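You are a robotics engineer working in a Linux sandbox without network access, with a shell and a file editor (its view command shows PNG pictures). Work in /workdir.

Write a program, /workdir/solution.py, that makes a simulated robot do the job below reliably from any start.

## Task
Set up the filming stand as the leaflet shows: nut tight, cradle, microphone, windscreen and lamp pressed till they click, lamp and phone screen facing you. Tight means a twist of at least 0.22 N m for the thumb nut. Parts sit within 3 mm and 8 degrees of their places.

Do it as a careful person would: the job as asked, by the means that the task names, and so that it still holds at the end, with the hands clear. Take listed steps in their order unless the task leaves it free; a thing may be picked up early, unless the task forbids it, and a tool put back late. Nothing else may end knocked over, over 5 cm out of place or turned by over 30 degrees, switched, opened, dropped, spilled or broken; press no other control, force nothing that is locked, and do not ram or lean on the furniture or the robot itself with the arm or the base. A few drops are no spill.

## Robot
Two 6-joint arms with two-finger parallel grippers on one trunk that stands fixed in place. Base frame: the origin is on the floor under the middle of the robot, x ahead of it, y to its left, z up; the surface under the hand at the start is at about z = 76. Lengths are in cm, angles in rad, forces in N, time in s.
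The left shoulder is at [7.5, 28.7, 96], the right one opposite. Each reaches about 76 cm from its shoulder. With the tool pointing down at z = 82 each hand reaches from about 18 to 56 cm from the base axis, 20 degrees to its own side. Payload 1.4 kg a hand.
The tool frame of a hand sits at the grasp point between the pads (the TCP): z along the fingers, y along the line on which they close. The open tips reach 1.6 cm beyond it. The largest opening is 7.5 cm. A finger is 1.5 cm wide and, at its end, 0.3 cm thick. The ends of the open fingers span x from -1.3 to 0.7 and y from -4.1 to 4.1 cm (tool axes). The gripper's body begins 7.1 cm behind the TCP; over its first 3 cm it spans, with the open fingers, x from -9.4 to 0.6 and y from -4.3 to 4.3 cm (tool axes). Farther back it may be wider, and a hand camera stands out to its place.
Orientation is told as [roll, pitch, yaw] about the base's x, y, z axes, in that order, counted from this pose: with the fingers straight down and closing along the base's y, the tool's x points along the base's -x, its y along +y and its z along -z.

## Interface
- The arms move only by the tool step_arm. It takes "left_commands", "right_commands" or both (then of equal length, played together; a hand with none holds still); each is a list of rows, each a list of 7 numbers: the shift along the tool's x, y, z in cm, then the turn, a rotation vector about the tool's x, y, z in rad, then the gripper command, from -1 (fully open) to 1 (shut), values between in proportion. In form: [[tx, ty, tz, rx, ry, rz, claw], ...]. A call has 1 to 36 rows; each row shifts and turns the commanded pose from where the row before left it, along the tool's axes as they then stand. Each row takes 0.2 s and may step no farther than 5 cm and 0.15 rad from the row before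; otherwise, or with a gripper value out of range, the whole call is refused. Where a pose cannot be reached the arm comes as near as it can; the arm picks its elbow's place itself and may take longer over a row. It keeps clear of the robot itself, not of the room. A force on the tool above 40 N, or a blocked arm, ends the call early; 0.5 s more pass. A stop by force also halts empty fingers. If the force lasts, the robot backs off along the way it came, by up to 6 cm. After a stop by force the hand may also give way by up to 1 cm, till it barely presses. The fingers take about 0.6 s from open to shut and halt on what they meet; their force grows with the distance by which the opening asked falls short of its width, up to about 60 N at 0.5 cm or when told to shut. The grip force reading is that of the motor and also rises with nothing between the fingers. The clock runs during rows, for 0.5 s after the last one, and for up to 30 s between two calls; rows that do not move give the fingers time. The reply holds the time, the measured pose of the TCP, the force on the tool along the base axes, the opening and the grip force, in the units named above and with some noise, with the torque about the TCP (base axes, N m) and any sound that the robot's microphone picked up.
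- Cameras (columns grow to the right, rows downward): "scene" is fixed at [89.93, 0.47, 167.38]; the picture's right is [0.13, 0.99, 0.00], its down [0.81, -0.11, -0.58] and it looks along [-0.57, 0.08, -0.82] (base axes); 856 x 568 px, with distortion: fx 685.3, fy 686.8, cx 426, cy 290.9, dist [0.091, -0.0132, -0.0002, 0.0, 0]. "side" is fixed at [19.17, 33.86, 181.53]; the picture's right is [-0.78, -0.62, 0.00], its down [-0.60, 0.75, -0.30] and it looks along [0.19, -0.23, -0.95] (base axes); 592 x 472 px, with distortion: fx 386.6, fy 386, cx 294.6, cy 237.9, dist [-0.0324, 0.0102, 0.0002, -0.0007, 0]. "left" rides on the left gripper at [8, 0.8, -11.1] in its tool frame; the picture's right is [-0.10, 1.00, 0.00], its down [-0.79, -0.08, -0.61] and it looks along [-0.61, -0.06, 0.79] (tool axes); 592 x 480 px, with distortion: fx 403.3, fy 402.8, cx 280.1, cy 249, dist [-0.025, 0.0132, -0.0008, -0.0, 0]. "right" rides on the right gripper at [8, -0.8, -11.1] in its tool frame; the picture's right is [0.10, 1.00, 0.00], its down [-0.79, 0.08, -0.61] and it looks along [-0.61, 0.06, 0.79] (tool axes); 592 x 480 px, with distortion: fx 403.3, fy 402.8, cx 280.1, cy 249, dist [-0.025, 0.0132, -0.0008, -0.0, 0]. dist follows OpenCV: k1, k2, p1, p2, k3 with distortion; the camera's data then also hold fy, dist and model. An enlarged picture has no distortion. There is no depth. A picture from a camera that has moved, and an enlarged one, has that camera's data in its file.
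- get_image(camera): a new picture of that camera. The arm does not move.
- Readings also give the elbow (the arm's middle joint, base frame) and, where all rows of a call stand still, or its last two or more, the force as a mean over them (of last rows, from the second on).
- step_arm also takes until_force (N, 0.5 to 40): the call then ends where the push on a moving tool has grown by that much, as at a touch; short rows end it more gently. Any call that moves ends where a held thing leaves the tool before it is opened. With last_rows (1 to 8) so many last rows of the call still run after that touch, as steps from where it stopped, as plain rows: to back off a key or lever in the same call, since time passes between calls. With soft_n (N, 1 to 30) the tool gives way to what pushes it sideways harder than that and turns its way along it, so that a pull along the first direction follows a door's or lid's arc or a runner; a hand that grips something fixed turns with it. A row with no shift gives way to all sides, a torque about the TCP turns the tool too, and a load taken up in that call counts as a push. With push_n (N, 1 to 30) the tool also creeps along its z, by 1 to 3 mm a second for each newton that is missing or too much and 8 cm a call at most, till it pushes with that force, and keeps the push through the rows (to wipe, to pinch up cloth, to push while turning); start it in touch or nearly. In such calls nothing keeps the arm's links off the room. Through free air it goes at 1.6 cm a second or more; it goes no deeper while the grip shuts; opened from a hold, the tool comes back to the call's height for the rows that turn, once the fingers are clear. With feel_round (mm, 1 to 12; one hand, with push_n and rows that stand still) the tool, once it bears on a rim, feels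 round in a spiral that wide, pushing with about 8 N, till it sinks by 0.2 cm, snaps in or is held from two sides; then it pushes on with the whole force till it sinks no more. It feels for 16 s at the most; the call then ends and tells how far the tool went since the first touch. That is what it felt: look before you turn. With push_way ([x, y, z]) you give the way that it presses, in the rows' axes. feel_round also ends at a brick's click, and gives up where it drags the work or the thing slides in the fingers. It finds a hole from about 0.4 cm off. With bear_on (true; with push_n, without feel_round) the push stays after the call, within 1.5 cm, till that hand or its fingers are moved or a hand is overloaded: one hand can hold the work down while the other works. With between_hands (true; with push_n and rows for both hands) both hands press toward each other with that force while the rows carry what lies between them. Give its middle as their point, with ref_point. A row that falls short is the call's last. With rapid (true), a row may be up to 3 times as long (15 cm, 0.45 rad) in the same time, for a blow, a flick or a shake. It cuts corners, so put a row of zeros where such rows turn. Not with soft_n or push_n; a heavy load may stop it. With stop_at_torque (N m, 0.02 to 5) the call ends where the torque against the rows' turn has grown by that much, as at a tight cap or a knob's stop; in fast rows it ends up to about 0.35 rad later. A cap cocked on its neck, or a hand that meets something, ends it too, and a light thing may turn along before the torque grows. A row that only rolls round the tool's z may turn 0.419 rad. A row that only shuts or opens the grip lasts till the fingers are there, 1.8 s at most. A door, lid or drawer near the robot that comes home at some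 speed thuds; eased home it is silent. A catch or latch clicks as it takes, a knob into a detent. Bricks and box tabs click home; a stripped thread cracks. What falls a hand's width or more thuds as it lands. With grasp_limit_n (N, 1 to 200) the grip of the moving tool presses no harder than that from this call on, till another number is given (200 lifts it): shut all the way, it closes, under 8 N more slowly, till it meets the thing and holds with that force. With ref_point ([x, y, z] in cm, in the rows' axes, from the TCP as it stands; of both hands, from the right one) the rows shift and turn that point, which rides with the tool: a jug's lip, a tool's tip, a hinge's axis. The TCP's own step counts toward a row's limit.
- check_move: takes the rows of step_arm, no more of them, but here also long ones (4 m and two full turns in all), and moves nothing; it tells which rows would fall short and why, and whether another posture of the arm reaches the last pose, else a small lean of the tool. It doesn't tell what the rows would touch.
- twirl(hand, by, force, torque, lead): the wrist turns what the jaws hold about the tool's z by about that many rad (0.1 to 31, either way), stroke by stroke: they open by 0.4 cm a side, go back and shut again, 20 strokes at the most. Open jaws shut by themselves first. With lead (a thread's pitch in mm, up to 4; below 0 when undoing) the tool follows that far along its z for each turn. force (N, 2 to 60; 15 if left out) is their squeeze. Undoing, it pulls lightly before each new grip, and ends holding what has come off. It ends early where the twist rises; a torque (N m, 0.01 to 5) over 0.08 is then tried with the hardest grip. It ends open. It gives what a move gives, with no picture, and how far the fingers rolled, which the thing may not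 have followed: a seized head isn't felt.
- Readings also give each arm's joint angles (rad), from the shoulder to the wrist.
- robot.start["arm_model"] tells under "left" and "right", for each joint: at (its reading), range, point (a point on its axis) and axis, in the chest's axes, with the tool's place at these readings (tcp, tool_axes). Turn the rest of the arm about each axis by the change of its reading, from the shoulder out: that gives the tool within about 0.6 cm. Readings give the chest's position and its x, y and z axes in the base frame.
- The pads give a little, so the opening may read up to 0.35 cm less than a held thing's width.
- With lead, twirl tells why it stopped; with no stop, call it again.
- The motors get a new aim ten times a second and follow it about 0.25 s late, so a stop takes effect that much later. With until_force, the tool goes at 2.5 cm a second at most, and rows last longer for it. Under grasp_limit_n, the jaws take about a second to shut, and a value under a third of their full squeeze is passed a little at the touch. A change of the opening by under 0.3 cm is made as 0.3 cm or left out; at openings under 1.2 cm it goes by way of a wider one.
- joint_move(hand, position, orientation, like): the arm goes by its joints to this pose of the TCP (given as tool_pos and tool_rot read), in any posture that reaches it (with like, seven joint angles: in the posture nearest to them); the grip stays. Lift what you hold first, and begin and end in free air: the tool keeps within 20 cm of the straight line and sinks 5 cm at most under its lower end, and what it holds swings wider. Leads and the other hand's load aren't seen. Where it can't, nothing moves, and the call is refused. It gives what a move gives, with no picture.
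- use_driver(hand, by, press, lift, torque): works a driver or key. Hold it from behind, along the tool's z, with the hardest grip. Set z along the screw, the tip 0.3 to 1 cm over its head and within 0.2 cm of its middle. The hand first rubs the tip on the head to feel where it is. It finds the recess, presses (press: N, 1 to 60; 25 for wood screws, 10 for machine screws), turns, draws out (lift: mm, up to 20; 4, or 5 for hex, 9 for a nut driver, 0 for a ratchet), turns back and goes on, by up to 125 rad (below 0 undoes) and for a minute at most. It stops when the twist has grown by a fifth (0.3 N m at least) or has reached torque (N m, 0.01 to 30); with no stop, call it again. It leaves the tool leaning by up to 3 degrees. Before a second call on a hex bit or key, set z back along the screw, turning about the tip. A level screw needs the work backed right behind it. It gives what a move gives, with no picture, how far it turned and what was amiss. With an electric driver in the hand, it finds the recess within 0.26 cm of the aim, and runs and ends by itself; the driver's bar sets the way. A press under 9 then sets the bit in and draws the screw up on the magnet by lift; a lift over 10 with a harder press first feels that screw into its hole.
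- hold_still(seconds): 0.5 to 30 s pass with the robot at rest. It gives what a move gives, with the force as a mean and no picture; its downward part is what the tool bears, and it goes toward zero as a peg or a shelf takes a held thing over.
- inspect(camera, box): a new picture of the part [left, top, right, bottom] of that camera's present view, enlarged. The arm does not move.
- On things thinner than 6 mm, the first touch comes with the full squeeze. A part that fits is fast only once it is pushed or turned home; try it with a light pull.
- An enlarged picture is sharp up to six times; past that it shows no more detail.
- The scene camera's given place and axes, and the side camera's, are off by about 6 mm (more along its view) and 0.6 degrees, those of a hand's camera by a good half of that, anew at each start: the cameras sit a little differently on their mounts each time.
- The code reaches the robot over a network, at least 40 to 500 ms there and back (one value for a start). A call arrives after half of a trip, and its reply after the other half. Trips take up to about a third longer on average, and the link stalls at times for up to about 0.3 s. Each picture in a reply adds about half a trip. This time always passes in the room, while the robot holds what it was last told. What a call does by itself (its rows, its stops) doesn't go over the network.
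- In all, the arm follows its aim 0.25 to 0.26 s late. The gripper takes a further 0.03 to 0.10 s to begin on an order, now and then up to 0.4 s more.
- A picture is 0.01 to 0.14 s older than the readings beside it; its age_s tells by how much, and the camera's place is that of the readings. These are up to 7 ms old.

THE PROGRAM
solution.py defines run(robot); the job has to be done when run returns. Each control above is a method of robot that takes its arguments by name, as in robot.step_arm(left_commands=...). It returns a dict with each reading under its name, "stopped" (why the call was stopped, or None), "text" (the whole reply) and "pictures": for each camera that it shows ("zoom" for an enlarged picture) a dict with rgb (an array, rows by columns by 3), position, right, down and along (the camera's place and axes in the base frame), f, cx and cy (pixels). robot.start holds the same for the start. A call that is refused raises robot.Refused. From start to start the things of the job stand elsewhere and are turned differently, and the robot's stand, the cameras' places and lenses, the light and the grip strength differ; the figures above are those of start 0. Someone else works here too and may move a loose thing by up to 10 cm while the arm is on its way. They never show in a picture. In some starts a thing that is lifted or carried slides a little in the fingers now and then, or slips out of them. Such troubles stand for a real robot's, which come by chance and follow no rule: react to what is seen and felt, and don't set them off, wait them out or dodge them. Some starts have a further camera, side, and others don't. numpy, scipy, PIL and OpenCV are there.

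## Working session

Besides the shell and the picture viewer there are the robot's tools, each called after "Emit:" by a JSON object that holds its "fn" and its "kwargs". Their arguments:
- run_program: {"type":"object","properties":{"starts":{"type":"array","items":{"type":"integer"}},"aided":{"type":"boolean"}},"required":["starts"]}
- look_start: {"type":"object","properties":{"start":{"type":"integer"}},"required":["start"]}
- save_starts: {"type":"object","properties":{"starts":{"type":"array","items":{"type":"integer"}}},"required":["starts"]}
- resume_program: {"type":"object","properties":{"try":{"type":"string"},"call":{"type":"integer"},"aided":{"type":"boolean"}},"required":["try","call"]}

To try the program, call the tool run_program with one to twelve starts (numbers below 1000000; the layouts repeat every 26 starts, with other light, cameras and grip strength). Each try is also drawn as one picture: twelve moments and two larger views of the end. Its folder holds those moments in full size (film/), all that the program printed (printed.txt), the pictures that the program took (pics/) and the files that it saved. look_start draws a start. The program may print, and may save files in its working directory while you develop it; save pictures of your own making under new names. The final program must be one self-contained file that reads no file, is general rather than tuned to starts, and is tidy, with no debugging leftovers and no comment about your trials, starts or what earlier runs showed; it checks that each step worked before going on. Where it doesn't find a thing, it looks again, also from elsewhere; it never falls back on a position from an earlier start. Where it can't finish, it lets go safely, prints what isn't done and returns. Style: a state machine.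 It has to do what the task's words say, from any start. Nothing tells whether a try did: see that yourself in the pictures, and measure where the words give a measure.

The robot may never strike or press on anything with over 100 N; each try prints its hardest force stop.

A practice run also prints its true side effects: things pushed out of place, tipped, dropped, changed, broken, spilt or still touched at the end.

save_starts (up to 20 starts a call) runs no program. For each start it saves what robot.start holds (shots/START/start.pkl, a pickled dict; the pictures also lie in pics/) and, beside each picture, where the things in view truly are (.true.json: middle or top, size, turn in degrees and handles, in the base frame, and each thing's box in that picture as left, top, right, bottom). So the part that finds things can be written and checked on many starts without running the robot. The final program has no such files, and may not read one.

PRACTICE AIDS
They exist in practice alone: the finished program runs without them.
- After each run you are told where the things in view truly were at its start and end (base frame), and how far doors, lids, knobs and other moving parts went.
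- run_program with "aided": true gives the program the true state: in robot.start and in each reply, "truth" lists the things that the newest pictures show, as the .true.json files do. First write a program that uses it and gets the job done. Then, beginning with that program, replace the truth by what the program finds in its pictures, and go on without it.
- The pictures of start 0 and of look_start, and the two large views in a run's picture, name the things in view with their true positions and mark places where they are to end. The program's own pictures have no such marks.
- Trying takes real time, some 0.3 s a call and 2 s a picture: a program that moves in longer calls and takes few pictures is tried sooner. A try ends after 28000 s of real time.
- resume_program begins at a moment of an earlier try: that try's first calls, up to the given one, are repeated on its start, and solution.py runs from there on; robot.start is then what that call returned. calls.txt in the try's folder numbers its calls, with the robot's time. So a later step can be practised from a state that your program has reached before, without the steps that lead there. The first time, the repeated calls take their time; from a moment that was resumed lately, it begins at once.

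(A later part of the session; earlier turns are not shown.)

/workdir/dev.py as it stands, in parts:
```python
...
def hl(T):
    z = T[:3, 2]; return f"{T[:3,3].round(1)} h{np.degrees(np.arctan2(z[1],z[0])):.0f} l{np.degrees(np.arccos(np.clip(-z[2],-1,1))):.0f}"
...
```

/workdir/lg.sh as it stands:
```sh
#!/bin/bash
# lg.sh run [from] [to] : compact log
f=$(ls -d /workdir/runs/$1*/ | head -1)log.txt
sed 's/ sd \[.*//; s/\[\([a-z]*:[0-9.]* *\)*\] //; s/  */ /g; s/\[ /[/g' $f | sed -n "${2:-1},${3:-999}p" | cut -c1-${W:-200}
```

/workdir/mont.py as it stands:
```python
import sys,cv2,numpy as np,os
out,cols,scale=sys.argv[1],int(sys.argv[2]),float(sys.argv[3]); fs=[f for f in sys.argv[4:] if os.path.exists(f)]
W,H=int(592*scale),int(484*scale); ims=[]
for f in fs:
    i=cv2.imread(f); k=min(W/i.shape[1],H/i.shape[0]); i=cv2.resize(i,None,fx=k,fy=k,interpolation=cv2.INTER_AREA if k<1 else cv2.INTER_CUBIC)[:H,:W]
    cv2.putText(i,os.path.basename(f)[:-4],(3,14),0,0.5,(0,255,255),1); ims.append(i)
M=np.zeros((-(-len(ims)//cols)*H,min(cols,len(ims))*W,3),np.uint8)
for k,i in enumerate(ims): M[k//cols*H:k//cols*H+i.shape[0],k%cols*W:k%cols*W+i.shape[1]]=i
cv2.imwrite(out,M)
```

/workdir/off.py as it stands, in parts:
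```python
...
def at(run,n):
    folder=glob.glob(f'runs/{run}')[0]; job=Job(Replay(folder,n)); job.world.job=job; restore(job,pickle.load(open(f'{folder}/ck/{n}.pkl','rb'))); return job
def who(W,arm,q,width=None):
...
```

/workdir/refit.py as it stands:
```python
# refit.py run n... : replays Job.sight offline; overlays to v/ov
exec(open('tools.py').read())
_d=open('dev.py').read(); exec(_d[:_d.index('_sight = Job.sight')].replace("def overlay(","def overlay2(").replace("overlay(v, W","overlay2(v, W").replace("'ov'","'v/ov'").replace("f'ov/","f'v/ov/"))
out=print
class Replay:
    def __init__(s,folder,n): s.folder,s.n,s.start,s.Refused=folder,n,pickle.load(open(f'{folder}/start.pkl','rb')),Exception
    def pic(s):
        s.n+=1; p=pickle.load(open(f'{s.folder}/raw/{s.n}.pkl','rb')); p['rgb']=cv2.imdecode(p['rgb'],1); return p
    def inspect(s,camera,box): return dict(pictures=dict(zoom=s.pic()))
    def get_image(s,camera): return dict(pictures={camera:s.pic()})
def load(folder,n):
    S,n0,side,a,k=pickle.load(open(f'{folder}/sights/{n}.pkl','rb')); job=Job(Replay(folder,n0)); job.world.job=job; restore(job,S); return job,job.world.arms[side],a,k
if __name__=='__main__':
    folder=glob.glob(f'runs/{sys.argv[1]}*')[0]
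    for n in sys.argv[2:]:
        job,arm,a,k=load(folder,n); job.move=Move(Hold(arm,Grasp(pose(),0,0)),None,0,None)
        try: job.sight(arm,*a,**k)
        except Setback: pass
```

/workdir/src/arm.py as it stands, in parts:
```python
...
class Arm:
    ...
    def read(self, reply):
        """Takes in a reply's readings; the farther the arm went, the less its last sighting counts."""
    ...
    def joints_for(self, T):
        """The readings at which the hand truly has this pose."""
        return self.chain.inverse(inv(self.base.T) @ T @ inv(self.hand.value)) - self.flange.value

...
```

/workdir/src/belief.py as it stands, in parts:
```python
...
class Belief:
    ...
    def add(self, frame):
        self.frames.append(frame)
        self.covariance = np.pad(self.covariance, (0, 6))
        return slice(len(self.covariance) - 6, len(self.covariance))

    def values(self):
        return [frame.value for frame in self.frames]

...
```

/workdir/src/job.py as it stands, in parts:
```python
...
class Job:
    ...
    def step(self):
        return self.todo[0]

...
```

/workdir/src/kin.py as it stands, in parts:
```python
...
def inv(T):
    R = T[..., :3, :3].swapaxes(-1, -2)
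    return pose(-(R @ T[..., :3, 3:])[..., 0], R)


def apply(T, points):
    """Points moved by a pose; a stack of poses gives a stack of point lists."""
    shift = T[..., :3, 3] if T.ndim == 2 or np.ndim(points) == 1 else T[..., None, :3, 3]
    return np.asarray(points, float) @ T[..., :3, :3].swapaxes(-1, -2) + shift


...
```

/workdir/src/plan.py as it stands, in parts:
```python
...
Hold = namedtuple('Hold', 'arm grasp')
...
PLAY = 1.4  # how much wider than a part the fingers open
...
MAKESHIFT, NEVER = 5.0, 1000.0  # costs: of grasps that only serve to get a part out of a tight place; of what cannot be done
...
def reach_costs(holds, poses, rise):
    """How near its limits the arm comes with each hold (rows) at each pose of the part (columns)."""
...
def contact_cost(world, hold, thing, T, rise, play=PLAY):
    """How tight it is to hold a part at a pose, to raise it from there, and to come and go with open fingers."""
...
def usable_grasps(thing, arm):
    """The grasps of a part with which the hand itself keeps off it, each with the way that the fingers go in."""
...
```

```bash
cd /workdir && W=200 ./lg.sh 035_start56 370 440
```

```text
== 582 cradle release clock 1318 real 2929 cpu 150 mem 415
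 586 see cradle 0.75 v151 toseat [0.1 -0.4 0.4]mm [0.1 -1.1 -1.1]
== 586 microphone plan clock 1322 real 2937 cpu 151 mem 415
 route cost 1001.7
 route cost 1001.7
 route cost 1001.7
 !! SETBACK no hold takes it to its place
== 586 microphone recover clock 1322 real 2939 cpu 153 mem 415
== 586 microphone plan clock 1322 real 2939 cpu 153 mem 415
== 586 microphone search clock 1322 real 2939 cpu 153 mem 415
 closer microphone [(0.67, [42.0, 32.0, 78.0]), (0.67, [42.0, 32.0, 78.0]), (0.62, [42.0, 32.0, 78.0]), (0.51, [42.0, 32.0, 78.0])] -> 0.73
 find mic 0.73 [42.5 32. 77.7] up[1. 0. -0.]
== 599 microphone plan clock 1344 real 2979 cpu 166 mem 553
 route cost 1001.7
 route cost 1001.7
 route cost 1001.7
 !! SETBACK no hold takes it to its place
== 599 microphone recover clock 1344 real 2981 cpu 168 mem 553
== 599 microphone plan clock 1344 real 2981 cpu 168 mem 553
== 599 microphone search clock 1344 real 2981 cpu 168 mem 553
 closer microphone [(0.63, [42.0, 32.0, 78.0]), (0.51, [42.0, 32.0, 78.0]), (0.38, [42.0, 32.0, 78.0]), (0.35, [41.0, 33.0, 78.0])] -> 0.73
 find mic 0.73 [42.4 32. 77.7] up[0.4 0.9 -0. ]
== 611 microphone plan clock 1378 real 3018 cpu 179 mem 553
 route cost 1001.7
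 route cost 1001.7
 route cost 1001.7
 !! SETBACK no hold takes it to its place
== 611 microphone recover clock 1378 real 3020 cpu 181 mem 553
== 611 microphone plan clock 1378 real 3020 cpu 181 mem 553
== 611 microphone search clock 1378 real 3020 cpu 181 mem 553
 closer microphone [(0.52, [42.0, 32.0, 78.0]), (0.49, [42.0, 32.0, 78.0]), (0.46, [42.0, 33.0, 78.0]), (0.39, [42.0, 32.0, 78.0])] -> 0.72
 find mic 0.72 [42.4 32. 77.7] up[-0.5 0.9 -0. ]
== 623 microphone plan clock 1407 real 3074 cpu 204 mem 555
 route cost 1001.7
 route cost 1001.7
 route R2.1[-0.9 0. 0.8] [40.6 31.2 78.1] h54 l67 > [34.9 6.1 78.6] h58 l34 _ L2.1[-0.9 0. 1.7] [35.4 6.8 78.7] h-122 l30 > [54.5 18.4 85.3] h41 l60 cost 19.6
== 623 microphone pick clock 1407 real 3087 cpu 217 mem 555
 628 see microphone 0.72 v96 togrip [-6.5 12. -63.6]mm [1. 0.6 -0.2]
 630 settle True in 2 err [0.1 1.1 1.5] 0.7deg margin 0.65
 631 see microphone 0.61 v122 togrip [-1. 0.3 -27.3]mm [-0.6 0.3 0. ]
 633 settle False in 2 err [2.9 4.2 11.3] 2.1deg margin 0.51
 !! SETBACK the fingers are held up
== 633 microphone recover clock 1474 real 3135 cpu 220 mem 555
== 635 microphone plan clock 1478 real 3142 cpu 220 mem 555
 route cost 1001.7
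 route cost 1001.7
 route L2.1[-1.3 0.4 1.3] [41.1 31.1 78.6] h92 l44 > [35.3 22.7 79. ] h-33 l18 _ L2.1[-1. 0. 2.7] [36.4 23.7 78.6] h-123 l15 > [54.3 18.6 86.3] h26 l75 cost 20.5
== 635 microphone pick clock 1478 real 3152 cpu 230 mem 555
 641 see microphone 0.67 v207 togrip [-4.2 -1.2 -82.1]mm [1.3 2.2 -3.9]
== 642 microphone plan clock 1514 real 3182 cpu 234 mem 555
 route cost 1001.7
 route cost 1001.7
 route L2.1[-1.3 0.4 1.3] [41.1 33.4 78.6] h88 l45 > [35.3 22.7 79. ] h-33 l18 _ L2.1[-1. 0. 2.7] [36.3 23.7 78.7] h-123 l15 > [54.3 18.6 86.3] h26 l75 cost 19.8
== 642 microphone pick clock 1514 real 3195 cpu 246 mem 555
 646 see microphone 0.71 v207 togrip [-0.5 11. -66.5]mm [-1.9 -0.3 -0.3]
 647 settle True in 1 err [-0.3 1.8 0.8] 0.5deg margin 0.61
 648 see microphone 0.81 v207 togrip [-1.2 0.7 -23.3]mm [-0. 0.3 0.1]
 650 settle False in 2 err [1.6 -1.5 5.6] 1.0deg margin 0.61
 651 see microphone 0.71 v207 togrip [-1.5 2.4 -5.9]mm [-0.7 -0.3 0.9]
 654 settle False in 3 err [1. -0.7 5.8] 0.8deg margin 0.61
 655 grip left 0.0 45 -> 1.96 42.7
 658 see microphone 0.75 v207 inhand 
== 658 microphone plan clock 1551 real 3238 cpu 250 mem 555
 route L2.1[-1.5 0.6 1.4] [41.5 33.7 81. ] h86 l42 > [35.2 22.9 79.2] h-32 l20 _ L2.1[-1. 0. 2.7] [36.3 23.7 78.7] h-123 l15 > [54.3 18.6 86.3] h26 l75 cost 10.3
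== 658 microphone set_down clock 1551 real 3240 cpu 252 mem 555
 660 see microphone 0.75 v207 inhand [-0.5 0.3 -0.3]mm [0.4 0.1 0.2]
 662 settle True in 2 err [0.4 -0.8 1.1] 0.5deg margin 0.60
 663 push rows 4 F [-1.7 0.8 4.7] M [0.02 0.04 -0.01] w 1.96 off [-93.8 181.5 -59.1]
 666 see microphone 0.77 v207 togrip [-1.7 -2.9 -71.8]mm [0.5 -0.1 0.2]
== 666 microphone plan clock 1575 real 3267 cpu 256 mem 555
 route L2.1[-1. 0. 2.7] [36.8 23.5 78.7] h-122 l15 > [54.3 18.6 86.3] h26 l75 cost 2.6
```

```bash
cd /workdir && cat src/plan.py && cat off.py
```

```text
# ---------------------------------------------------------------- planning

Hold = namedtuple('Hold', 'arm grasp')
Move = namedtuple('Move', 'hold goal aloft onward')  # who holds the part, where it is to go, and the move after that
PLAY = 1.4  # how much wider than a part the fingers open
FIRM = 27  # the hardest push on a part that is to click (N)
MAKESHIFT, NEVER = 5.0, 1000.0  # costs: of grasps that only serve to get a part out of a tight place; of what cannot be done


def backed(T, by):
    return T @ pose(-np.multiply.outer(by, Z))


def raised(T, by):
    return pose(np.multiply.outer(by, Z)) @ T


def clearance(bodies, obstacles, most):
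    """The least gap, beyond their margins, between moving bodies and obstacles (each a shape, poses and a margin)."""
    gaps = np.full(len(bodies[0][1]), float(most))
    for other, place, spare in obstacles:
        back = inv(place)
        for shape, poses, margin in bodies:
            gaps = np.minimum(gaps, other.gap(shape, back @ poses, most + margin + spare) - margin - spare)
    return gaps


def tight_cost(gap, least, ample):
    return NEVER if gap < least else 2 * max(1 - gap / ample, 0) ** 2


def reach_costs(holds, poses, rise):
    """How near its limits the arm comes with each hold (rows) at each pose of the part (columns)."""
    costs = np.zeros((len(holds), len(poses)), np.float32)
    for k, (arm, grasp) in enumerate(holds):
        tool = poses @ grasp.T
        q = arm.joints_for(np.array([tool, backed(tool, grasp.depth), raised(tool, rise)]))
        margin = (arm.chain.margin(q) + [[0], [0.04], [0.02]]).min(0)
        costs[k] = np.where((margin > 0.07 - 0.1 * grasp.slack) & (np.ptp(q, axis=0).max(-1) < 0.9), 0.25 / np.maximum(margin, 0.07), NEVER)
    return costs


def contact_cost(world, hold, thing, T, rise, play=PLAY):
    """How tight it is to hold a part at a pose, to raise it from there, and to come and go with open fingers."""
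    (arm, grasp), obstacles = hold, world.obstacles([thing])
    poses = np.concatenate([backed(T @ grasp.T, grasp.depth * np.array([0, 0.5, 1])), raised(T @ grasp.T, rise * np.array([0.5, 1]))])
    palm, *bodies = arm.placed(arm.joints_for(poses), np.minimum(grasp.width + play * np.array([1, 1, 1, 0, 0]), OPEN))
    return (tight_cost(clearance(bodies[:2], obstacles, 0.4).min(), 0.1 - grasp.slack, 0.4)
            + tight_cost(clearance([palm] + bodies[2:], obstacles, 1.2).min(), 0.05 - grasp.slack, 1.2))


def handover_cost(world, thing, giver, taker, T):
    """How tight it is for one hand to take a part from the other at a pose."""
    gaps = []
    for (arm, grasp), (other, grip) in ((giver, taker), (taker, giver)):
        poses = backed(T @ grasp.T, grasp.depth * np.array([0, 0.5, 1]))
        bodies = arm.placed(arm.joints_for(poses), min(grasp.width + PLAY, OPEN))
        gaps.append(clearance(bodies, other.obstacles(other.joints_for(T @ grip.T), grip.width), 2.0).min())
        if gaps[-1] < 0.3:
            return NEVER
        gaps.append(clearance(bodies + [(thing.shape, np.array([T] * 3), 0.0)], world.obstacles([thing]), 4.0).min() - 2)
        gaps.append(clearance(bodies[3:], [(thing.shape, T, 0.0)], 2.0).min())
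    return tight_cost(min(gaps), 0.3, 2.0)


def crowding(holds):
    """For each pair of holds on a part in the air, how much the hands are in each other's way."""
    balls = np.array([[0, 0, 0.8, 1.0], [-1.5, 0, -2.5, 2.4], [-4, 0, -8, 6.0], [8, 0, -12, 2.2], [-4.4, 0, -17, 5]])
    middles = apply(np.array([hold.grasp.T for hold in holds]), balls[:, :3])
    gaps = functools.reduce(np.minimum, (length(middles[:, None, a] - middles[None, :, b]) - balls[a, 3] - balls[b, 3]
                                         for a, b in itertools.product(range(len(balls)), repeat=2)))
    sides = np.array([hold.arm.sign for hold in holds])
    return np.where((gaps > 0.8) & (sides[:, None] != sides), 2 + 2 / np.maximum(gaps, 0.8), NEVER)


def usable_grasps(thing, arm):
    """The grasps of a part with which the hand itself keeps off it, each with the way that the fingers go in."""
    usable, part, depths = [], [(thing.shape, np.eye(4), 0.0)], np.arange(2.5, 8.1, 0.5)
    for grasp in GRASPS[thing.name]():
        poses = backed(grasp.T, np.array([0, 2.0]))
        fingers = [(f.shape, poses @ pose(Y * s * (grasp.width / 2 + 0.6)), 0.0) for f, s in zip(arm.fingers, (1, -1))]
        if clearance(fingers + [(arm.hand.shape, poses, 0.5)], part, 0.5).min() > 0.15:
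            poses = backed(grasp.T, depths)
            gaps = clearance([(arm.fingers[0].shape, poses @ pose(Y * y), 0.0) for y in (0, -0.3)], part, 1.5)
            usable.append(grasp._replace(depth=depths[np.argmax((gaps > 1.2) | (depths > 7.9))]))
    return usable


def bar_shadow(world):
    """Points of the board that the mounted bar stands over."""
    return apply(world.things['foot'].T @ STEPS[1].seat, world.things['bar'].shape.cloud)[:, :2]


def resting_places(world, thing):
    """Free places on the board at which a part can be set down."""
    if thing.name not in RESTS:
        return np.zeros((0, 4, 4))
    spots = world.board.T @ pose(np.mgrid[-11:9.1:4, -34:34.1:4, 0:1].reshape(3, -1).T)
    taken = np.vstack([apply(other.T, other.shape.cloud) for other in world.known() if other is not thing])
    free = cKDTree(taken[taken[:, 2] > world.board.position[2] + 0.5, :2]).query(spots[:, :2, 3])[0]
    free = np.minimum(free, cKDTree(bar_shadow(world)).query(spots[:, :2, 3])[0] - 2)
    on_foot = (np.abs(apply(inv(world.things['foot'].T), spots[:, :3, 3])[:, :2]) < [6, 10]).all(1)
    spots = spots[(free > thing.shape.half.max() + 2) & ~on_foot]
    spots = spots[np.argsort(np.abs(spots[:, 1, 3]))[:20]]
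    return (spots[:, None] @ headings(thing, RESTS[thing.name])[::2] @ RESTS[thing.name]).reshape(-1, 4, 4)


def meeting_places(thing):
    """Poses in the air before the robot at which a part can change hands."""
    middles = np.random.default_rng(0).uniform([30, -10, 92], [46, 10, 108], (600, 3))
    return pose(middles, Rotation.random(600, random_state=0).as_matrix()) @ pose(-thing.shape.middle)


class Route:
    """The cheapest chain of holds from where a part is to one of its seats.

    Reach is tabled for all holds at once; clearance is costly, so it is added only along the chain that is ahead."""

    def __init__(self, world, step, grasps, seats, shunned):
        self.world, self.thing, self.seats = world, world.things[step.part], seats
        self.lift, self.rise = step.lift, step.entry + 1.5
        holds = [Hold(arm, grasp) for arm in world.arms.values() for grasp in grasps]
        self.holder = world.holder(self.thing)
        if self.holder:
            held = inv(self.thing.value)
            like = min(grasps, key=lambda g: length(g.T[:3, 3] - held[:3, 3]) + angle_between(g.T, held) / 20)
            holds.append(Hold(self.holder, like._replace(T=held, slack=0.4)))
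            first = np.r_[np.full(len(holds) - 1, NEVER), 0]
        else:
            first = reach_costs(holds, self.thing.T[None], self.lift)[:, 0]
        kept = [k for k, hold in enumerate(holds) if first[k] < NEVER or hold.grasp.cost < MAKESHIFT]
        self.holds, self.first = [holds[k] for k in kept], first[kept]
        self.shunned, tried = shunned, [move.hold for move in shunned]
        self.own = np.array([grasp.cost + 1.5 * sum(arm is other and angle_between(grasp.T, like.T) < 20 for other, like in tried)
                             for arm, grasp in self.holds])
        self.last = reach_costs(self.holds, seats, self.rise)
        for k, (arm, grasp) in enumerate(self.holds):
            self.last[k] += NEVER * (grasp.cost >= MAKESHIFT and step.seat is not None)
            if step.fasten == 'press':
                give = np.abs(arm.droop(arm.joints_for(seats @ grasp.T), inv(grasp.T)[:3, 3])).max(-1)
                self.last[k] += 60 * give + 0.4 * np.maximum(FIRM - arm.MOST_WOUND / give, 0)
        self.passing, self.checked, self.chosen = None, set(), {}

    def table_passages(self):
        rests, meetings = resting_places(self.world, self.thing), meeting_places(self.thing)
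        self.stations, self.crowding = np.concatenate([rests, meetings]), crowding(self.holds)
        self.aloft = np.arange(len(self.stations)) >= len(rests)
        self.through = np.c_[reach_costs(self.holds, rests, self.lift), reach_costs(self.holds, meetings, 0.0)]
        for move in self.shunned:
            self.through += length(self.stations[:, :3, 3] - move.goal[:3, 3]) < 5
        on_board, in_air = ([(part + row).min(1, initial=NEVER) for row in part] for part in np.hsplit(self.through, [len(rests)]))
        self.passing = 4 + np.minimum(on_board, in_air + self.crowding)

    def check(self, table, index, cost):
        """Adds a test's result to a table's entry, once; tells whether it was there already."""
        if (id(table), index) in self.checked:
            return True
        self.checked.add((id(table), index))
        table[index] += cost()
        return False

    def passage(self, i, j):
        """Chooses where the part passes from one hold to the next; gives what that costs beyond the table's figure."""
        costs = lambda: self.through[i] + self.through[j] + self.aloft * self.crowding[i, j]
        best = NEVER
        for m in np.argsort(costs())[:8]:
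            if costs()[m] < best - 0.5:
                extra = handover_cost(self.world, self.thing, self.holds[i], self.holds[j], self.stations[m]) if self.aloft[m] else 0
                for k in () if self.aloft[m] else (i, j):
                    self.check(self.through, (k, m), lambda: contact_cost(self.world, self.holds[k], self.thing, self.stations[m], self.lift))
                if costs()[m] + extra < best:
                    best, self.chosen[i, j] = costs()[m] + extra, m
        return max(4 + best - self.passing[i, j], 0)

    def cheapest(self):
        """The cheapest chain by the tables as they stand, and its cost."""
        value = end = self.own + self.last.min(1)
        choices = []
        for _ in range(0 if self.passing is None else 2):
            onward = self.own[:, None] + self.passing + value
            choices.insert(0, np.where(end <= onward.min(1), -1, onward.argmin(1)))
            value = np.minimum(end, onward.min(1))
        chain = [int(np.argmin(self.first + value))]
        for choice in choices:
            if choice[chain[-1]] < 0:
                break
            chain.append(int(choice[chain[-1]]))
        return chain, (self.first + value).min()

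    def solve(self):
        world, thing, holds = self.world, self.thing, self.holds
        while True:
            chain, cost = self.cheapest()
            a, z, pairs = chain[0], chain[-1], list(zip(chain, chain[1:]))
            seat = int(self.last[z].argmin())
            if self.passing is None and cost > 11:
                self.table_passages()
            elif cost >= NEVER:
                return None
            elif (self.check(self.first, a, lambda: 0 if self.holder else contact_cost(world, holds[a], thing, thing.T, self.lift))
                  and self.check(self.last, (z, seat), lambda: contact_cost(world, holds[z], thing, self.seats[seat], self.rise, 0.8))
                  and all(self.check(self.passing, pair, lambda: self.passage(*pair)) for pair in pairs)):
                move = Move(holds[z], self.seats[seat], False, None)
                for i, j in pairs[::-1]:
                    move = Move(holds[i], self.stations[self.chosen[i, j]], self.aloft[self.chosen[i, j]], move)
                return move


def widest_stroke(world, nut):
    """The hold and the headings, clockwise, over which a hand can turn the nut the farthest."""
    angles, strokes = np.arange(210, -211, -5), []
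    for arm, lean in itertools.product(world.arms.values(), (0, 12, 24, 34, 44, 54)):
        grasp = Grasp(low_pinch([0, 0, 0.4], 0, lean, 0.7), 3.46, 0.0, 5.0)
        tools = pose(nut.position) @ turn(Z, angles) @ grasp.T
        q = arm.joints_for(np.array([tools, raised(tools, -1.0), backed(tools, grasp.depth)]))
        good = (arm.chain.margin(q).min(0) > 0.12) & np.r_[False, np.abs(np.diff(q[0], axis=0)).max(1) < 0.3]
        if good.any():
            good[good] = clearance(arm.placed(q[0, good], grasp.width + PLAY), world.obstacles([nut]), 0.3) > 0.1
        strokes += [(Hold(arm, grasp), angles[a:b]) for a, b in np.flatnonzero(np.diff(np.r_[0, good, 0])).reshape(-1, 2)]
    if not strokes:
        raise Setback('no hand can turn it')
    return max(strokes, key=lambda stroke: len(stroke[1]))


def lookout(world, arm, points):
    """A pose, well clear of all else, from which a hand sees the most of these points between its open fingers."""
    tips = np.mgrid[22:47:4, 12:49:6, 90:107:4].reshape(3, -1).T * [1, arm.sign, 1]
    way, other = points.mean(0) - tips, arm.partner
    poses = tool_pose(tips, np.degrees(np.arctan2(way[:, 1], way[:, 0])), 52 + np.degrees(np.arcsin(unit(way)[:, 2])))
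    poses = poses[(arm.chain.margin(arm.joints_for(poses)) > 0.15) & (length(way) > 21)]
    q, eyes = arm.joints_for(poses), (poses @ arm.camera.value)[:, :3, 3]
    obstacles = world.obstacles() + other.obstacles(other.q, other.width)
    hidden = [np.any([shape.hides(apply(inv(T), eye), apply(inv(T), points)) for shape, T, _ in obstacles], 0).mean() for eye in eyes]
    across = length(np.cross(unit(eyes - points.mean(0)), unit(world.lenses['scene'].camera.position - points.mean(0))))
    room = clearance(arm.placed(q, OPEN), obstacles, 7.0)
    return poses[np.argmax((1 - np.array(hidden)) * (1 + across) + room / 4 - arm.sweep(q - arm.q) / 300)]


def free_way(world, arm, goal):
    """Joint angles to pass through on a free way to a goal, with what the hand holds."""
    held = [thing for thing in world.known() if thing.parent is arm.hand]
    other = arm.partner
    obstacles = world.obstacles(held) + other.obstacles(other.q, other.width)

    def gaps(q):
        bodies = arm.placed(q, arm.width)
        load = [(thing.shape, bodies[0][1] @ thing.value, 0.0) for thing in held]
        return np.minimum(clearance(bodies + load, obstacles, 2.3), clearance(load, bodies[3:5], 2.3) if load else 2.3)

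    def free(a, b):
        q = np.linspace(a, b, 3 + int(arm.sweep(b - a) / 2.5))
        needed = np.minimum((allowed + 0.15 * arm.sweep(q[:, None] - ends)).min(1), ample)
        return all((gaps(q[k::3]) >= needed[k::3]).all() for k in (1, 0, 2))

    def shortened(path):
        for share, side in ((1, 1), (0.5, 1), (0.5, -1), (0.25, 1), (0.25, -1)):
            for i in range(len(path) - 2, 0, -1):
                via = path[i] + share * (path[i + side] - path[i])
                if free(via, path[i - side]):
                    path[i:i + 1] = [via] * (share < 1)
        return path

    ends = np.array([arm.q, goal])
    allowed, ample = gaps(ends) - 0.25, 2.0
    if free(*ends):
        return [goal]
    rng, trees = np.random.default_rng(0), ([[ends[0]]], [[ends[1]]])
    for k in range(800):
        grown, opposite, ample = trees[k % 2], trees[1 - k % 2], np.clip(2.4 - k / 150, 0.7, 2.0)
        branch = grown[rng.integers(len(grown))]
        toward = branch[-1] + rng.uniform(0, 0.4) * rng.integers(2) * (opposite[0][0] - branch[-1])
        shift = rng.normal([-4, 0, 6], [6, 6, 5]) * rng.uniform(0.3, 1.3) * [1, 1, rng.random() > 0.25]
        via = arm.joints_for(pose(shift) @ arm.pose_at(toward)) + rng.integers(2) * rng.normal(0, 0.002 * min(k, 150), 6)
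        via = np.clip(via, *(arm.chain.limits + [0.12, -0.12]).T)
        if arm.chain.margin(via) < 0.05 or not free(branch[-1], via):
            continue
        grown.append(branch + [via])
        for rest in sorted(opposite, key=lambda b: arm.sweep(b[-1] - via))[:2]:
            if free(via, rest[-1]):
                return shortened((grown[-1] + rest[::-1])[::1 if k % 2 == 0 else -1])[1:]
    raise Setback(f'the {arm.side} arm has no free way')
# helpers: job at a checkpoint, offline
exec(open('refit.py').read().split("if __name__")[0])
def at(run,n):
    folder=glob.glob(f'runs/{run}')[0]; job=Job(Replay(folder,n)); job.world.job=job; restore(job,pickle.load(open(f'{folder}/ck/{n}.pkl','rb'))); return job
def who(W,arm,q,width=None):
    held=[t for t in W.known() if t.parent is arm.hand]; bodies=arm.placed(q[None],arm.width if width is None else width)
    bodies+=[(t.shape,bodies[0][1]@t.value,0.) for t in held]; o=arm.partner; res=[]
    obs=list(zip([t.name for t in W.known()+[W.room] if t not in held]+['trunk'],W.obstacles(held)))+[('other',x) for x in o.obstacles(o.q,o.width)]
    for bn,b in zip('palm f1 f2 upper fore housing load'.split(),bodies):
        for on,ob in obs:
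            g=clearance([b],[ob],2.3)[0]
            if g<2.2: res.append((round(g,2),bn,on))
    return sorted(res)
```

```bash
cd /workdir && ls runs/035_start56/ov | awk -F_ '$1>=590 && $1<=660' | tr '\n' ' '; cat > t28.py <<'E'
exec(open('off.py').read())
job=at(sys.argv[1],int(sys.argv[2])); W=job.world; t=job.thing; step=job.step
print(apply(inv(W.board.T),t.position).round(1), t.T[:3,2].round(2), W.board.position)
G=usable_grasps(t,W.arms['left']); holds=[Hold(a,g) for a in W.arms.values() for g in G]
c=reach_costs(holds,t.T[None],step.lift)[:,0]
for h,cc in zip(holds,c):
    if cc<NEVER:
        T=t.T@h.grasp.T; W.missing.add(t)
        print(h.arm.side,hl(T),'%.1f %.1f'%(h.grasp.cost,cc),contact_cost(W,h,t,t.T,step.lift)<NEVER,[(float(a),b,c) for a,b,c in who(W,h.arm,h.arm.joints_for(T),h.grasp.width+PLAY)[:3]])
print(len(G),(c<NEVER).sum())
E
python3 t28.py 035_start56 586
```

```text
0595_left.jpg 0595_right.jpg 0595_scene.jpg 0595_side.jpg 0599_left.jpg 0599_right.jpg 0599_scene.jpg 0599_side.jpg 0608_left.jpg 0608_right.jpg 0608_scene.jpg 0608_side.jpg 0611_left.jpg 0611_scene.jpg 0611_side.jpg 0620_left.jpg 0620_right.jpg 0620_scene.jpg 0620_side.jpg 0623_left.jpg 0623_scene.jpg 0623_side.jpg 0628_right.jpg 0628_scene.jpg 0631_right.jpg 0641_left.jpg 0641_scene.jpg 0646_left.jpg 0646_scene.jpg 0648_left.jpg 0651_left.jpg 0658_left.jpg 0658_scene.jpg 0660_left.jpg [-7.5 22.9  1.1] [ 1.    0.02 -0.01] [46.57  8.75 76.62]
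left [40.5 33.1 78.2] h-63 l69 3.0 2.3 False [(-1.48, 'f1', 'windscreen'), (-0.52, 'palm', 'windscreen'), (-0.45, 'f1', 'board')]
left [42.1 33.2 78.2] h-63 l69 3.0 2.3 False [(-1.5, 'f1', 'windscreen'), (-1.1, 'palm', 'windscreen'), (-0.45, 'f1', 'board')]
left [41.4 32.7 78. ] h-51 l70 6.0 2.3 False [(-2.12, 'palm', 'room'), (-1.97, 'f1', 'room'), (-1.12, 'palm', 'windscreen')]
86 3
```

```bash
cd /workdir && R=runs/035_start56/ov; python3 mont.py v/m.png 3 0.75 $R/0599_left.jpg $R/0599_scene.jpg $R/0599_side.jpg $R/0631_right.jpg $R/0641_left.jpg $R/0651_left.jpg
```

```text
(no output)
```

View /workdir/v/m.png

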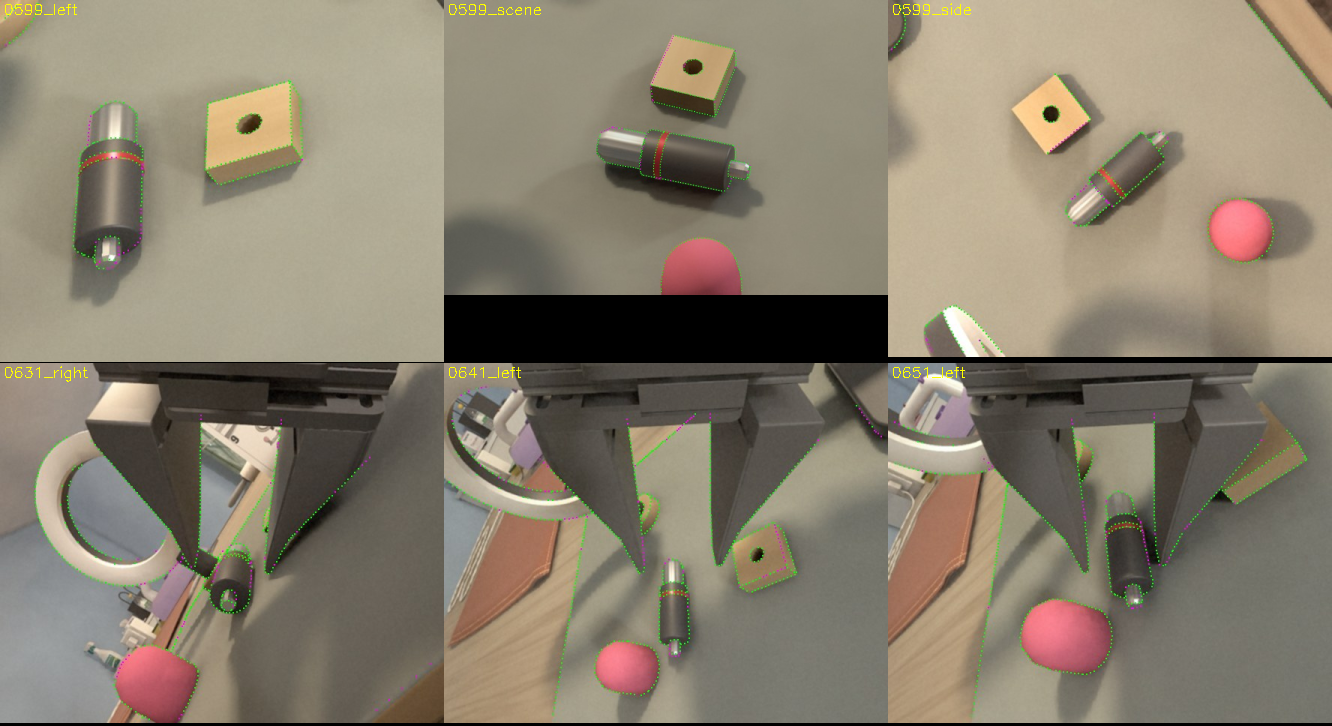

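```bash
cd /workdir && W=170 ./lg.sh 035_start58 166 215; echo; W=170 ./lg.sh 035_start55 290 318;  echo; W=170 ./lg.sh 035_start53 226 242
```

```text
 268 settle True in 0 err [0.2 -1.4 -0.1] 0.5deg margin 0.83
 269 grip right 0.0 45 -> 1.52 37.5
 273 see cradle 0.84 v154 inhand [16.7 -55.6 15.3]mm [11.3 -90.4 10.2]
== 273 cradle plan clock 699 real 1305 cpu 100 mem 365
 route R1.6[0. 2.2 2.4] [37.6 -11.3 97.3] h50 l46 > [50.5 -16.8 85.9] h93 l30 cost 2.1
== 273 cradle seat clock 699 real 1306 cpu 101 mem 365
 277 see cradle 0.75 v154 inhand [0. -0.1 0. ]mm [-0.1 -0. 0.2] toseat [0.5 -4.5 38. ]mm [-0.2 0.1 -0.3]
 280 settle False in 3 err [-0.8 0.2 -1.7] 0.6deg margin 0.47
 283 see cradle 0.63 v154 inhand [-0. -0.2 0.2]mm [0. 0.2 0.1] toseat [0.2 -1.3 10. ]mm [-0.6 0.1 0.1]
 284 settle True in 1 err [-0.1 0.1 -0.7] 0.5deg margin 0.47
 285 push rows 3 F [2. -0.3 3.5] M [-0.1 0.05 -0.02] w 1.52 off [0.2 -1.4 6.7]
 286 push rows 20 F [1.9 0.9 3.4] M [-0.09 0. 0.02] w 1.52 off [0.1 -1.8 6.3]
 287 push rows 2 F [3.2 -0.1 0.6] M [-0.01 0.09 0.02] w 1.52 off [-0.4 1.1 6.7]
 290 see cradle 0.69 v154 inhand [0.1 -0. -0. ]mm [-0.1 -0.1 0. ] toseat [-0.2 -0.1 6.5]mm [-0.1 -0.2 0. ]
== 290 cradle press clock 737 real 1419 cpu 105 mem 365
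 291 push rows 3 F [0.1 -0.4 8.7] M [-0.26 0.01 0. ] w 1.52 off [-0.4 -0.2 3.6]
 292 push rows 3 F [-0.1 0.9 9.8] M [-0.31 -0.01 0. ] w 1.52 off [-0.7 -0.7 2.4]
 293 push rows 3 F [-1.7 -1.4 13. ] M [-0.08 0.02 0.01] w 1.52 off [-1.3 1.2 -1.7]
 294 push rows 3 F [-0.3 -2. 12.9] M [0.02 0.04 0.02] w 1.52 off [-1.5 0.5 -1.9]
 295 push rows 3 F [1.8 -1. 17.7] M [0.01 0.07 0.01] w 1.52 off [-1.5 0.4 -2.3]
 296 push rows 3 F [0. -1.4 18. ] M [0.08 0.03 0.06] w 1.52 off [-2.2 0.4 -2.8]
 297 push rows 3 F [-1.8 -1.5 20. ] M [-0.01 0.07 0.05] w 1.52 off [-2.7 0.3 -3.3]
 298 push rows 3 F [-0.9 -2.8 22.9] M [0.02 0.04 0.01] w 1.52 off [-2.9 0.2 -4. ]
 299 push rows 6 F [0.2 0.5 2.2] M [-0.09 -0.03 0. ] w 1.52 off [-0.8 1.9 0.1]
 301 see cradle 0.68 v154 inhand [0.2 -1.3 2.3]mm [-3.7 0.1 0.2] toseat [-0.1 0.1 2.8]mm [-3. 0.1 0.3]
 !! SETBACK it did not click
== 301 cradle recover clock 758 real 1495 cpu 107 mem 365
 302 grip right 0.0 45 -> 1.52 37.6
 305 see cradle 0.66 v154 inhand [-0. -0. -0.]mm [-0. 0. 0.] toseat [-0. 0. 2.8]mm [-3. 0. 0.3]
== 305 cradle plan clock 763 real 1516 cpu 109 mem 365
 route R1.6[0. 2.2 2.3] [50.5 -16.7 86. ] h92 l31 > [50.5 -16.8 85.8] h92 l34 cost 3.5
== 305 cradle seat clock 763 real 1516 cpu 109 mem 365
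 308 push rows 20 F [3.4 0.3 -0.3] M [0. -0.01 0.01] w 1.52 off [5.1 0.9 28.2]
 315 see cradle 0.71 v154 inhand [0.1 1.2 -1.6]mm [2.8 -0.4 -0.1] toseat [5.9 4. 42. ]mm [2.7 -0.9 0.8]
 318 settle False in 3 err [-0.8 1.1 -1.6] 0.2deg margin 0.50
 321 see cradle 0.71 v154 inhand [0. -0.1 0. ]mm [-0. -0.1 -0. ] toseat [0.2 -1.6 9.9]mm [0. -0.1 -0.3]
 323 settle True in 2 err [0.1 0. 1.1] 0.6deg margin 0.50
 324 push rows 4 F [-0.5 -0.5 1.5] M [-0.03 0. 0.02] w 1.52 off [0.4 0.1 8.1]
 325 push rows 20 F [2.8 0.9 1.3] M [-0.05 0.01 0.02] w 1.52 off [0.5 -2. 7.9]
 326 push rows 20 F [1.5 1. 2.8] M [-0.06 -0.05 0.02] w 1.52 off [-0. -2.1 6.3]
 327 push rows 2 F [2.1 0. 0.3] M [0.06 0.01 0.01] w 1.52 off [-0.4 0.7 6.8]
 330 see cradle 0.71 v154 inhand [-0. -0.2 0.1]mm [-0. 0. -0.] toseat [-0.1 0.2 6.8]mm [-0.1 0. -0. ]
== 330 cradle press clock 817 real 1694 cpu 115 mem 365
 331 push rows 3 F [-1.1 -1. 9.6] M [-0.27 0.01 0.01] w 1.52 off [-0.6 -0.3 3. ]
 332 push rows 3 F [1.4 -0.1 10.9] M [-0.27 0.01 0.02] w 1.52 off [-0.8 0.7 0. ]
 333 push rows 3 F [-1.4 -0.5 10.4] M [-0.11 -0.05 0. ] w 1.52 off [-1.1 0.6 -1.9]
 334 push rows 3 F [-0.5 -0.3 10.1] M [-0.07 0. -0.03] w 1.52 off [-1.9 0.3 -2. ]
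 335 push rows 3 F [-2. -1.7 14.8] M [-0.04 -0.13 0.02] w 1.52 off [-1.9 0.3 -2.9]
 >> 336 heard: snap
 336 push rows 3 F [2. -0.6 17.5] M [0.02 0.02 0.01] w 1.52 off [-2.1 0.4 -2.9]

 437 push rows 3 F [2. 0. -1.9] M [0.02 0.01 0.01] w 0.78 off [10.2 -185.9 -74.4]
 440 see phone 0.70 inhand 
== 440 phone plan clock 921 real 1848 cpu 173 mem 524
 route R0.8[0. 0.3 12.5] [50.1 -31.2 93.5] h1 l11 > [29.5 -9.8 96.4] h40 l60 ^ L7.2[-0.7 0. 4.8] [35.5 -5.9 93.4] h-105 l36 > [49. -12.7 88.8] h-1 l89 cost 12.3
== 440 phone hand_over clock 921 real 1855 cpu 178 mem 524
 446 see phone 0.73 inhand [0.9 1.2 1.3]mm [0.1 -0.2 1.3]
 448 settle False in 2 err [-2.2 0.5 -3.2] 0.6deg margin 0.33
 449 see phone 0.69 inhand [6. 0.9 1.5]mm [-0. -1.6 -0.3]
 453 settle False in 4 err [0.2 -0.6 2.8] 0.8deg margin 0.33
 455 settle False in 2 err [0.4 -1.2 5.1] 0.6deg margin 0.35
 !! SETBACK the fingers are held up
== 455 phone recover clock 960 real 1921 cpu 181 mem 524
 456 grip right 0.0 40 -> 0.78 40.8
 461 see phone 0.78 inhand [-6.3 -0.7 -1.9]mm [-0.3 1.5 0.2]
== 461 phone plan clock 964 real 1938 cpu 184 mem 524
 route R0.8[-0. 0.1 12.4] [29.6 -10.1 96.6] h39 l59 > [35. -8.4 108.6] h38 l74 ^ L7.2[-0.7 0. 4.8] [41.5 -4.5 107.6] h-81 l32 > [49. -12.7 88.8] h-1 l89 cost 15.4
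== 461 phone hand_over clock 964 real 1941 cpu 187 mem 524
 467 see phone 0.76 inhand [-0.4 -1.5 -0. ]mm [-0.5 0.2 0.7]
 469 settle False in 2 err [-0.7 -0.8 -2.5] 0.4deg margin 0.23
 470 see phone 0.72 inhand [2.1 -0.9 2. ]mm [0.1 0.5 0.6]
 472 settle True in 2 err [0.4 -0.1 -0.5] 1.2deg margin 0.23
 473 settle True in 1 err [-0.2 -0.5 -0.5] 0.5deg margin 0.25
 474 see phone 0.69 inhand [-1. -0.1 -0. ]mm [0.1 0.4 -0.5]
 474 settle True in 0 err [0.2 -0.3 -1.1] 0.6deg margin 0.25
 475 grip left 0.0 40 -> 7.13 35.2
 476 push rows 3 F [-0.9 -0.3 -1.2] M [-0.01 -0.02 -0.05] w 0.78 off [-46.1 105.8 213.8]
 477 push rows 3 F [2.3 -2.1 0.1] M [0.05 -0.01 -0.04] w 7.13 off [-46.1 105.8 215.1]
 481 see phone 0.71 inhand [-2.1 48.8 108. ]mm [62.2 60.6 -75.2]
== 481 phone plan clock 1006 real 2013 cpu 192 mem 524

== 336 microphone plan clock 775 real 1579 cpu 132 mem 372
 route R2.1[-1. 0. 2.7] [31.2 -13.7 78.5] h122 l15 > [49. 15.4 86. ] h14 l74 cost 2.5
== 336 microphone pick clock 775 real 1579 cpu 132 mem 372
 341 see microphone 0.71 v170 togrip [8.4 1. -73.4]mm [0.1 -0.5 0.5]
 343 settle True in 2 err [-1.1 0.6 -0. ] 0.4deg margin 0.72
 344 see microphone 0.03 v170 togrip [1. 0.2 -28.2]mm [-0.1 0.1 0.3]
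 347 see microphone 0.12 v170 togrip [1.1 0.3 -28.3]mm [-0.1 0.1 0.3]
 !! SETBACK it does not show where it was
== 347 microphone recover clock 798 real 1613 cpu 137 mem 372
== 347 microphone plan clock 798 real 1613 cpu 137 mem 372
== 347 microphone search clock 798 real 1613 cpu 137 mem 372
 closer microphone [(0.69, [33.0, -21.0, 78.0]), (0.52, [33.0, -21.0, 78.0]), (0.47, [33.0, -21.0, 78.0]), (0.33, [33.0, -21.0, 78.0])] -> 0.74
 find mic 0.74 [33.3 -21.4 77.6] up[-1. -0.1 -0. ]
== 358 microphone plan clock 816 real 1663 cpu 155 mem 502
 route R2.1[-0.9 0. 2.9] [33.4 -21.6 78.5] h94 l30 > [49.1 15.4 86.2] h14 l59 cost 4.5
== 358 microphone pick clock 816 real 1664 cpu 155 mem 502
 363 see microphone 0.78 v71 togrip [9.9 3.1 -78.6]mm [-0.1 0.4 -0.3]
```

```bash
cd /workdir && cat runs/0{2[6-9],3[0-5]}*/printed.txt | sed 's/stopped in row [0-9]* ([a-z]* hand)//; s/; the commanded.*//' | sort | uniq -c | sort -rn | head -60; sed -n 70,140p src/search.py
```

```text
     63 The stand is set up.
     36 windscreen: it does not show where it was
     32 bar: no hold takes it to its place
     28 lamp: it is not in sight
     16 nut: it is not in sight
     13 remote: it does not go into its place
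     13 phone: no hold takes it to its place
     12 phone: it is not in sight
     12 cradle: it lies the other way round
     10 microphone: the left hand fell short
     10 microphone: no hold takes it to its place
     10 lamp: it does not go into its place
      9 phone: it does not go into its place
      9 cradle: it does not go into its place
      8 nut: : the held thing left the tool
      7 phone: it does not show where it was
      7 lamp: it is stuck
      6 windscreen: scripted slip
      6 phone: scripted slip
      6 lamp: scripted slip
      6 lamp: : the held thing left the tool
      6 cradle: : the held thing left the tool
      6 bar: scripted slip
      5 microphone: scripted slip
      5 lamp: it does not show where it was
      5 Not done: lamp
      4 phone: the fingers missed it
      4 microphone: it does not show where it was
      4 lamp: : the arm was blocked
      3 phone: it is stuck
      3 phone: : the held thing left the tool
      3 nut: it does not show where it was
      3 lamp: no hold takes it to its place
      3 bar: the fingers missed it
      3 Not done: windscreen, phone, lamp
      2 lamp: it did not stay in its place
      2 cradle: the right arm has no free way
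      2 cradle: it does not show where it was
      2 Not done: phone
      2 Not done: nut, cradle, microphone, windscreen, phone, lamp
      2 Not done: bar
      1 windscreen: the fingers missed it
      1 windscreen: it did not click
      1 windscreen: : the force on the tool passed its limit at 40 N (the readings are from after the stop)
      1 remote: : the held thing left the tool
      1 phone: the right hand fell short
      1 phone: the fingers are held up
      1 phone: : the force on the tool passed its limit at 40 N (the readings are from after the stop)
      1 nut: the left hand fell short
      1 nut: it is not on its thread
      1 microphone: the fingers are held up
      1 microphone: it is not in sight
      1 lamp: it did not click
      1 cradle: the right hand fell short
      1 cradle: it did not stay in its place
      1 cradle: it did not click
      1 bar: : the held thing left the tool
      1 Not done: phone, lamp
      1 Not done: microphone, windscreen, phone, lamp
      1 Not done: microphone
        """How well those edges bear out a shape's contour at each of these poses."""
        points, tangents, normals = shape.samples
        eyes = apply(inv(poses), self.view.camera.position)
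        left, right = (eyes @ normals[:, k].T > (normals[:, k] * points).sum(1) for k in (0, 1))
        n, k = np.nonzero(left != right)
        uv, ahead = (self.view.project(apply(poses[n], p[k, None])[:, 0])[0] for p in (points, points + 0.1 * tangents))
        direction = np.round(-np.arctan2(*(ahead - uv).T) * 8 / math.pi).astype(int) % 8
        maps, (u, v) = self.edges[slack], ((uv + 0.5) / (slack // 2)).astype(int).T
        inside = (u >= 0) & (v >= 0) & (u < maps.shape[2]) & (v < maps.shape[1])
        shown = np.where(inside, maps[direction, v * inside, u * inside], 0.15)
        return np.bincount(n, shown, len(poses)) / (np.bincount(n, None, len(poses)) + 2)


class Search:
    """One search with all cameras. A trail is the poses that a lost part last had, first to last."""

    def __init__(self, world, things, trail=(), hints=()):
        self.world, self.trail, self.hints = world, np.array(trail), [(0.4, T) for T in (*trail, *hints)]
        world.missing.update(things)
        self.things, self.views = things, world.look(world.lenses)

    def on_board(self, T, points):
        return apply(inv(self.world.board.T) @ T, points)

    def spots(self, thing):
        """Scored poses of a part that lies on the free board as it was laid out, by its tones and what is round it."""
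        def mean(points, tone):
            return mean_seen([remainder.shade(points, tone) for remainder in self.remainders])

        rest, marks, places = RESTS[thing.name], LOOSE[thing.name], np.mgrid[-18:18.1:0.6, -43.8:44:0.6, 0:1].reshape(3, -1).T
        taken = np.vstack([self.on_board(other.T, other.shape.cloud) for other in self.world.known()])
        places = places[cKDTree(taken[(taken[:, 2] > 0.3) & (taken[:, 2] < 3.5), :2]).query(places[:, :2])[0] > 1.6]
        rings = at_height(circle(0.4, 4), 1.1), at_height(circle(3.5, 8), 0.3)
        inner, outer = (mean(places[:, None] + ring, marks[0][0]) for ring in rings)
        poses = (pose(places[np.argsort(0.6 * outer - inner)[:500], None]) @ headings(thing, rest) @ rest).reshape(-1, 4, 4)
        body = apply(rest, thing.shape.cloud)[:, :2]
        rim = body[np.argmax(body @ circle(1, 16).T, 0)] + circle(1.3, 16)
        scores = np.mean([mean(apply(poses, points), tone) for tone, points in marks], 0)
        scores -= 0.6 * mean(apply(poses @ inv(rest), at_height(rim, 0.3)), marks[-1][0])
        middles, chosen = apply(poses, thing.shape.cloud.mean(0)), []
        while len(chosen) < 6 and scores.max() > (0.55 * chosen[0][0] if chosen else 0.1):
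            best = scores.argmax()
            chosen.append((scores[best], self.world.board.T @ poses[best]))
            scores[(length(middles - middles[best]) < 2.5) & (angle_between(poses, poses[best]) < 100)] = 0
        return chosen

    def likelihood(self, thing, poses):
        """How well poses of a lost part agree with its trail, the table and what has changed in the fixed views."""
        if not len(self.trail):
            return 1.0
        core = np.vstack([c.mean(0) + share * (c - c.mean(0)) for c in thing.shape.corners for share in (0.3, 0.8)])
        core, middles = self.on_board(poses, core[::len(core) // 30 | 1]), self.on_board(poses, thing.shape.middle)
        changed = mean_seen([remainder.sample(remainder.change, core)[..., 0] for remainder in self.remainders], 0.35)
        off = cKDTree(np.linspace(*self.on_board(self.trail, thing.shape.middle)[[0, -1], :2])).query(middles[..., :2])[0]
        heights = core[..., 2] + BOARD * (np.abs(core[..., :2]) > [16.5, 42.5]).any(-1)
        borne = (middles[..., 0] > -18.5) & (heights.min(-1) > -0.3)
        return np.minimum(0.45 + 1.5 * changed, 1) * (0.5 + 0.5 * borne) * np.maximum(1 - (off / 50) ** 2, 0.7)

    def tumbles(self, thing, count=12000):
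        """Scored poses in which a part may have come to lie, from a random search that narrows step by step."""
        rng, shape, heights = np.random.default_rng(0), thing.shape, np.full((240, 160), -BOARD, np.float32)
        cell = lambda points: np.clip((points[..., :2] + [30, 60]) * 2, 0, [159, 239]).astype(np.int32)
        lows = [self.on_board(other.T, corners) for other in self.world.known() for corners in other.shape.corners]
        for corners in sorted((c for c in lows if c[:, 2].max() < 2.5), key=lambda c: c[:, 2].max()):
            cv2.fillConvexPoly(heights, cv2.convexHull(cell(corners)), float(corners[:, 2].max()))
        middles = rng.choice(np.linspace(*apply(self.trail, shape.middle)[[0, -1]]), count)
        middles += rng.normal(0, rng.choice([3, 6, 10, 20], (count, 1)), (count, 3))
        turns = (turn(Z, rng.uniform(0, 360, count)) @ rng.choice(FALLS[thing.name], count))[:, :3, :3]
        turns = rot(rng.normal(0, rng.choice([0, 0.3], (count, 1)) * (1 - Z))) @ turns
        levers = np.maximum(np.hypot(np.roll(shape.half, 1), np.roll(shape.half, 2)), 2.5)
        for slack in (24, 14, 14, 8, 8, 4):
```

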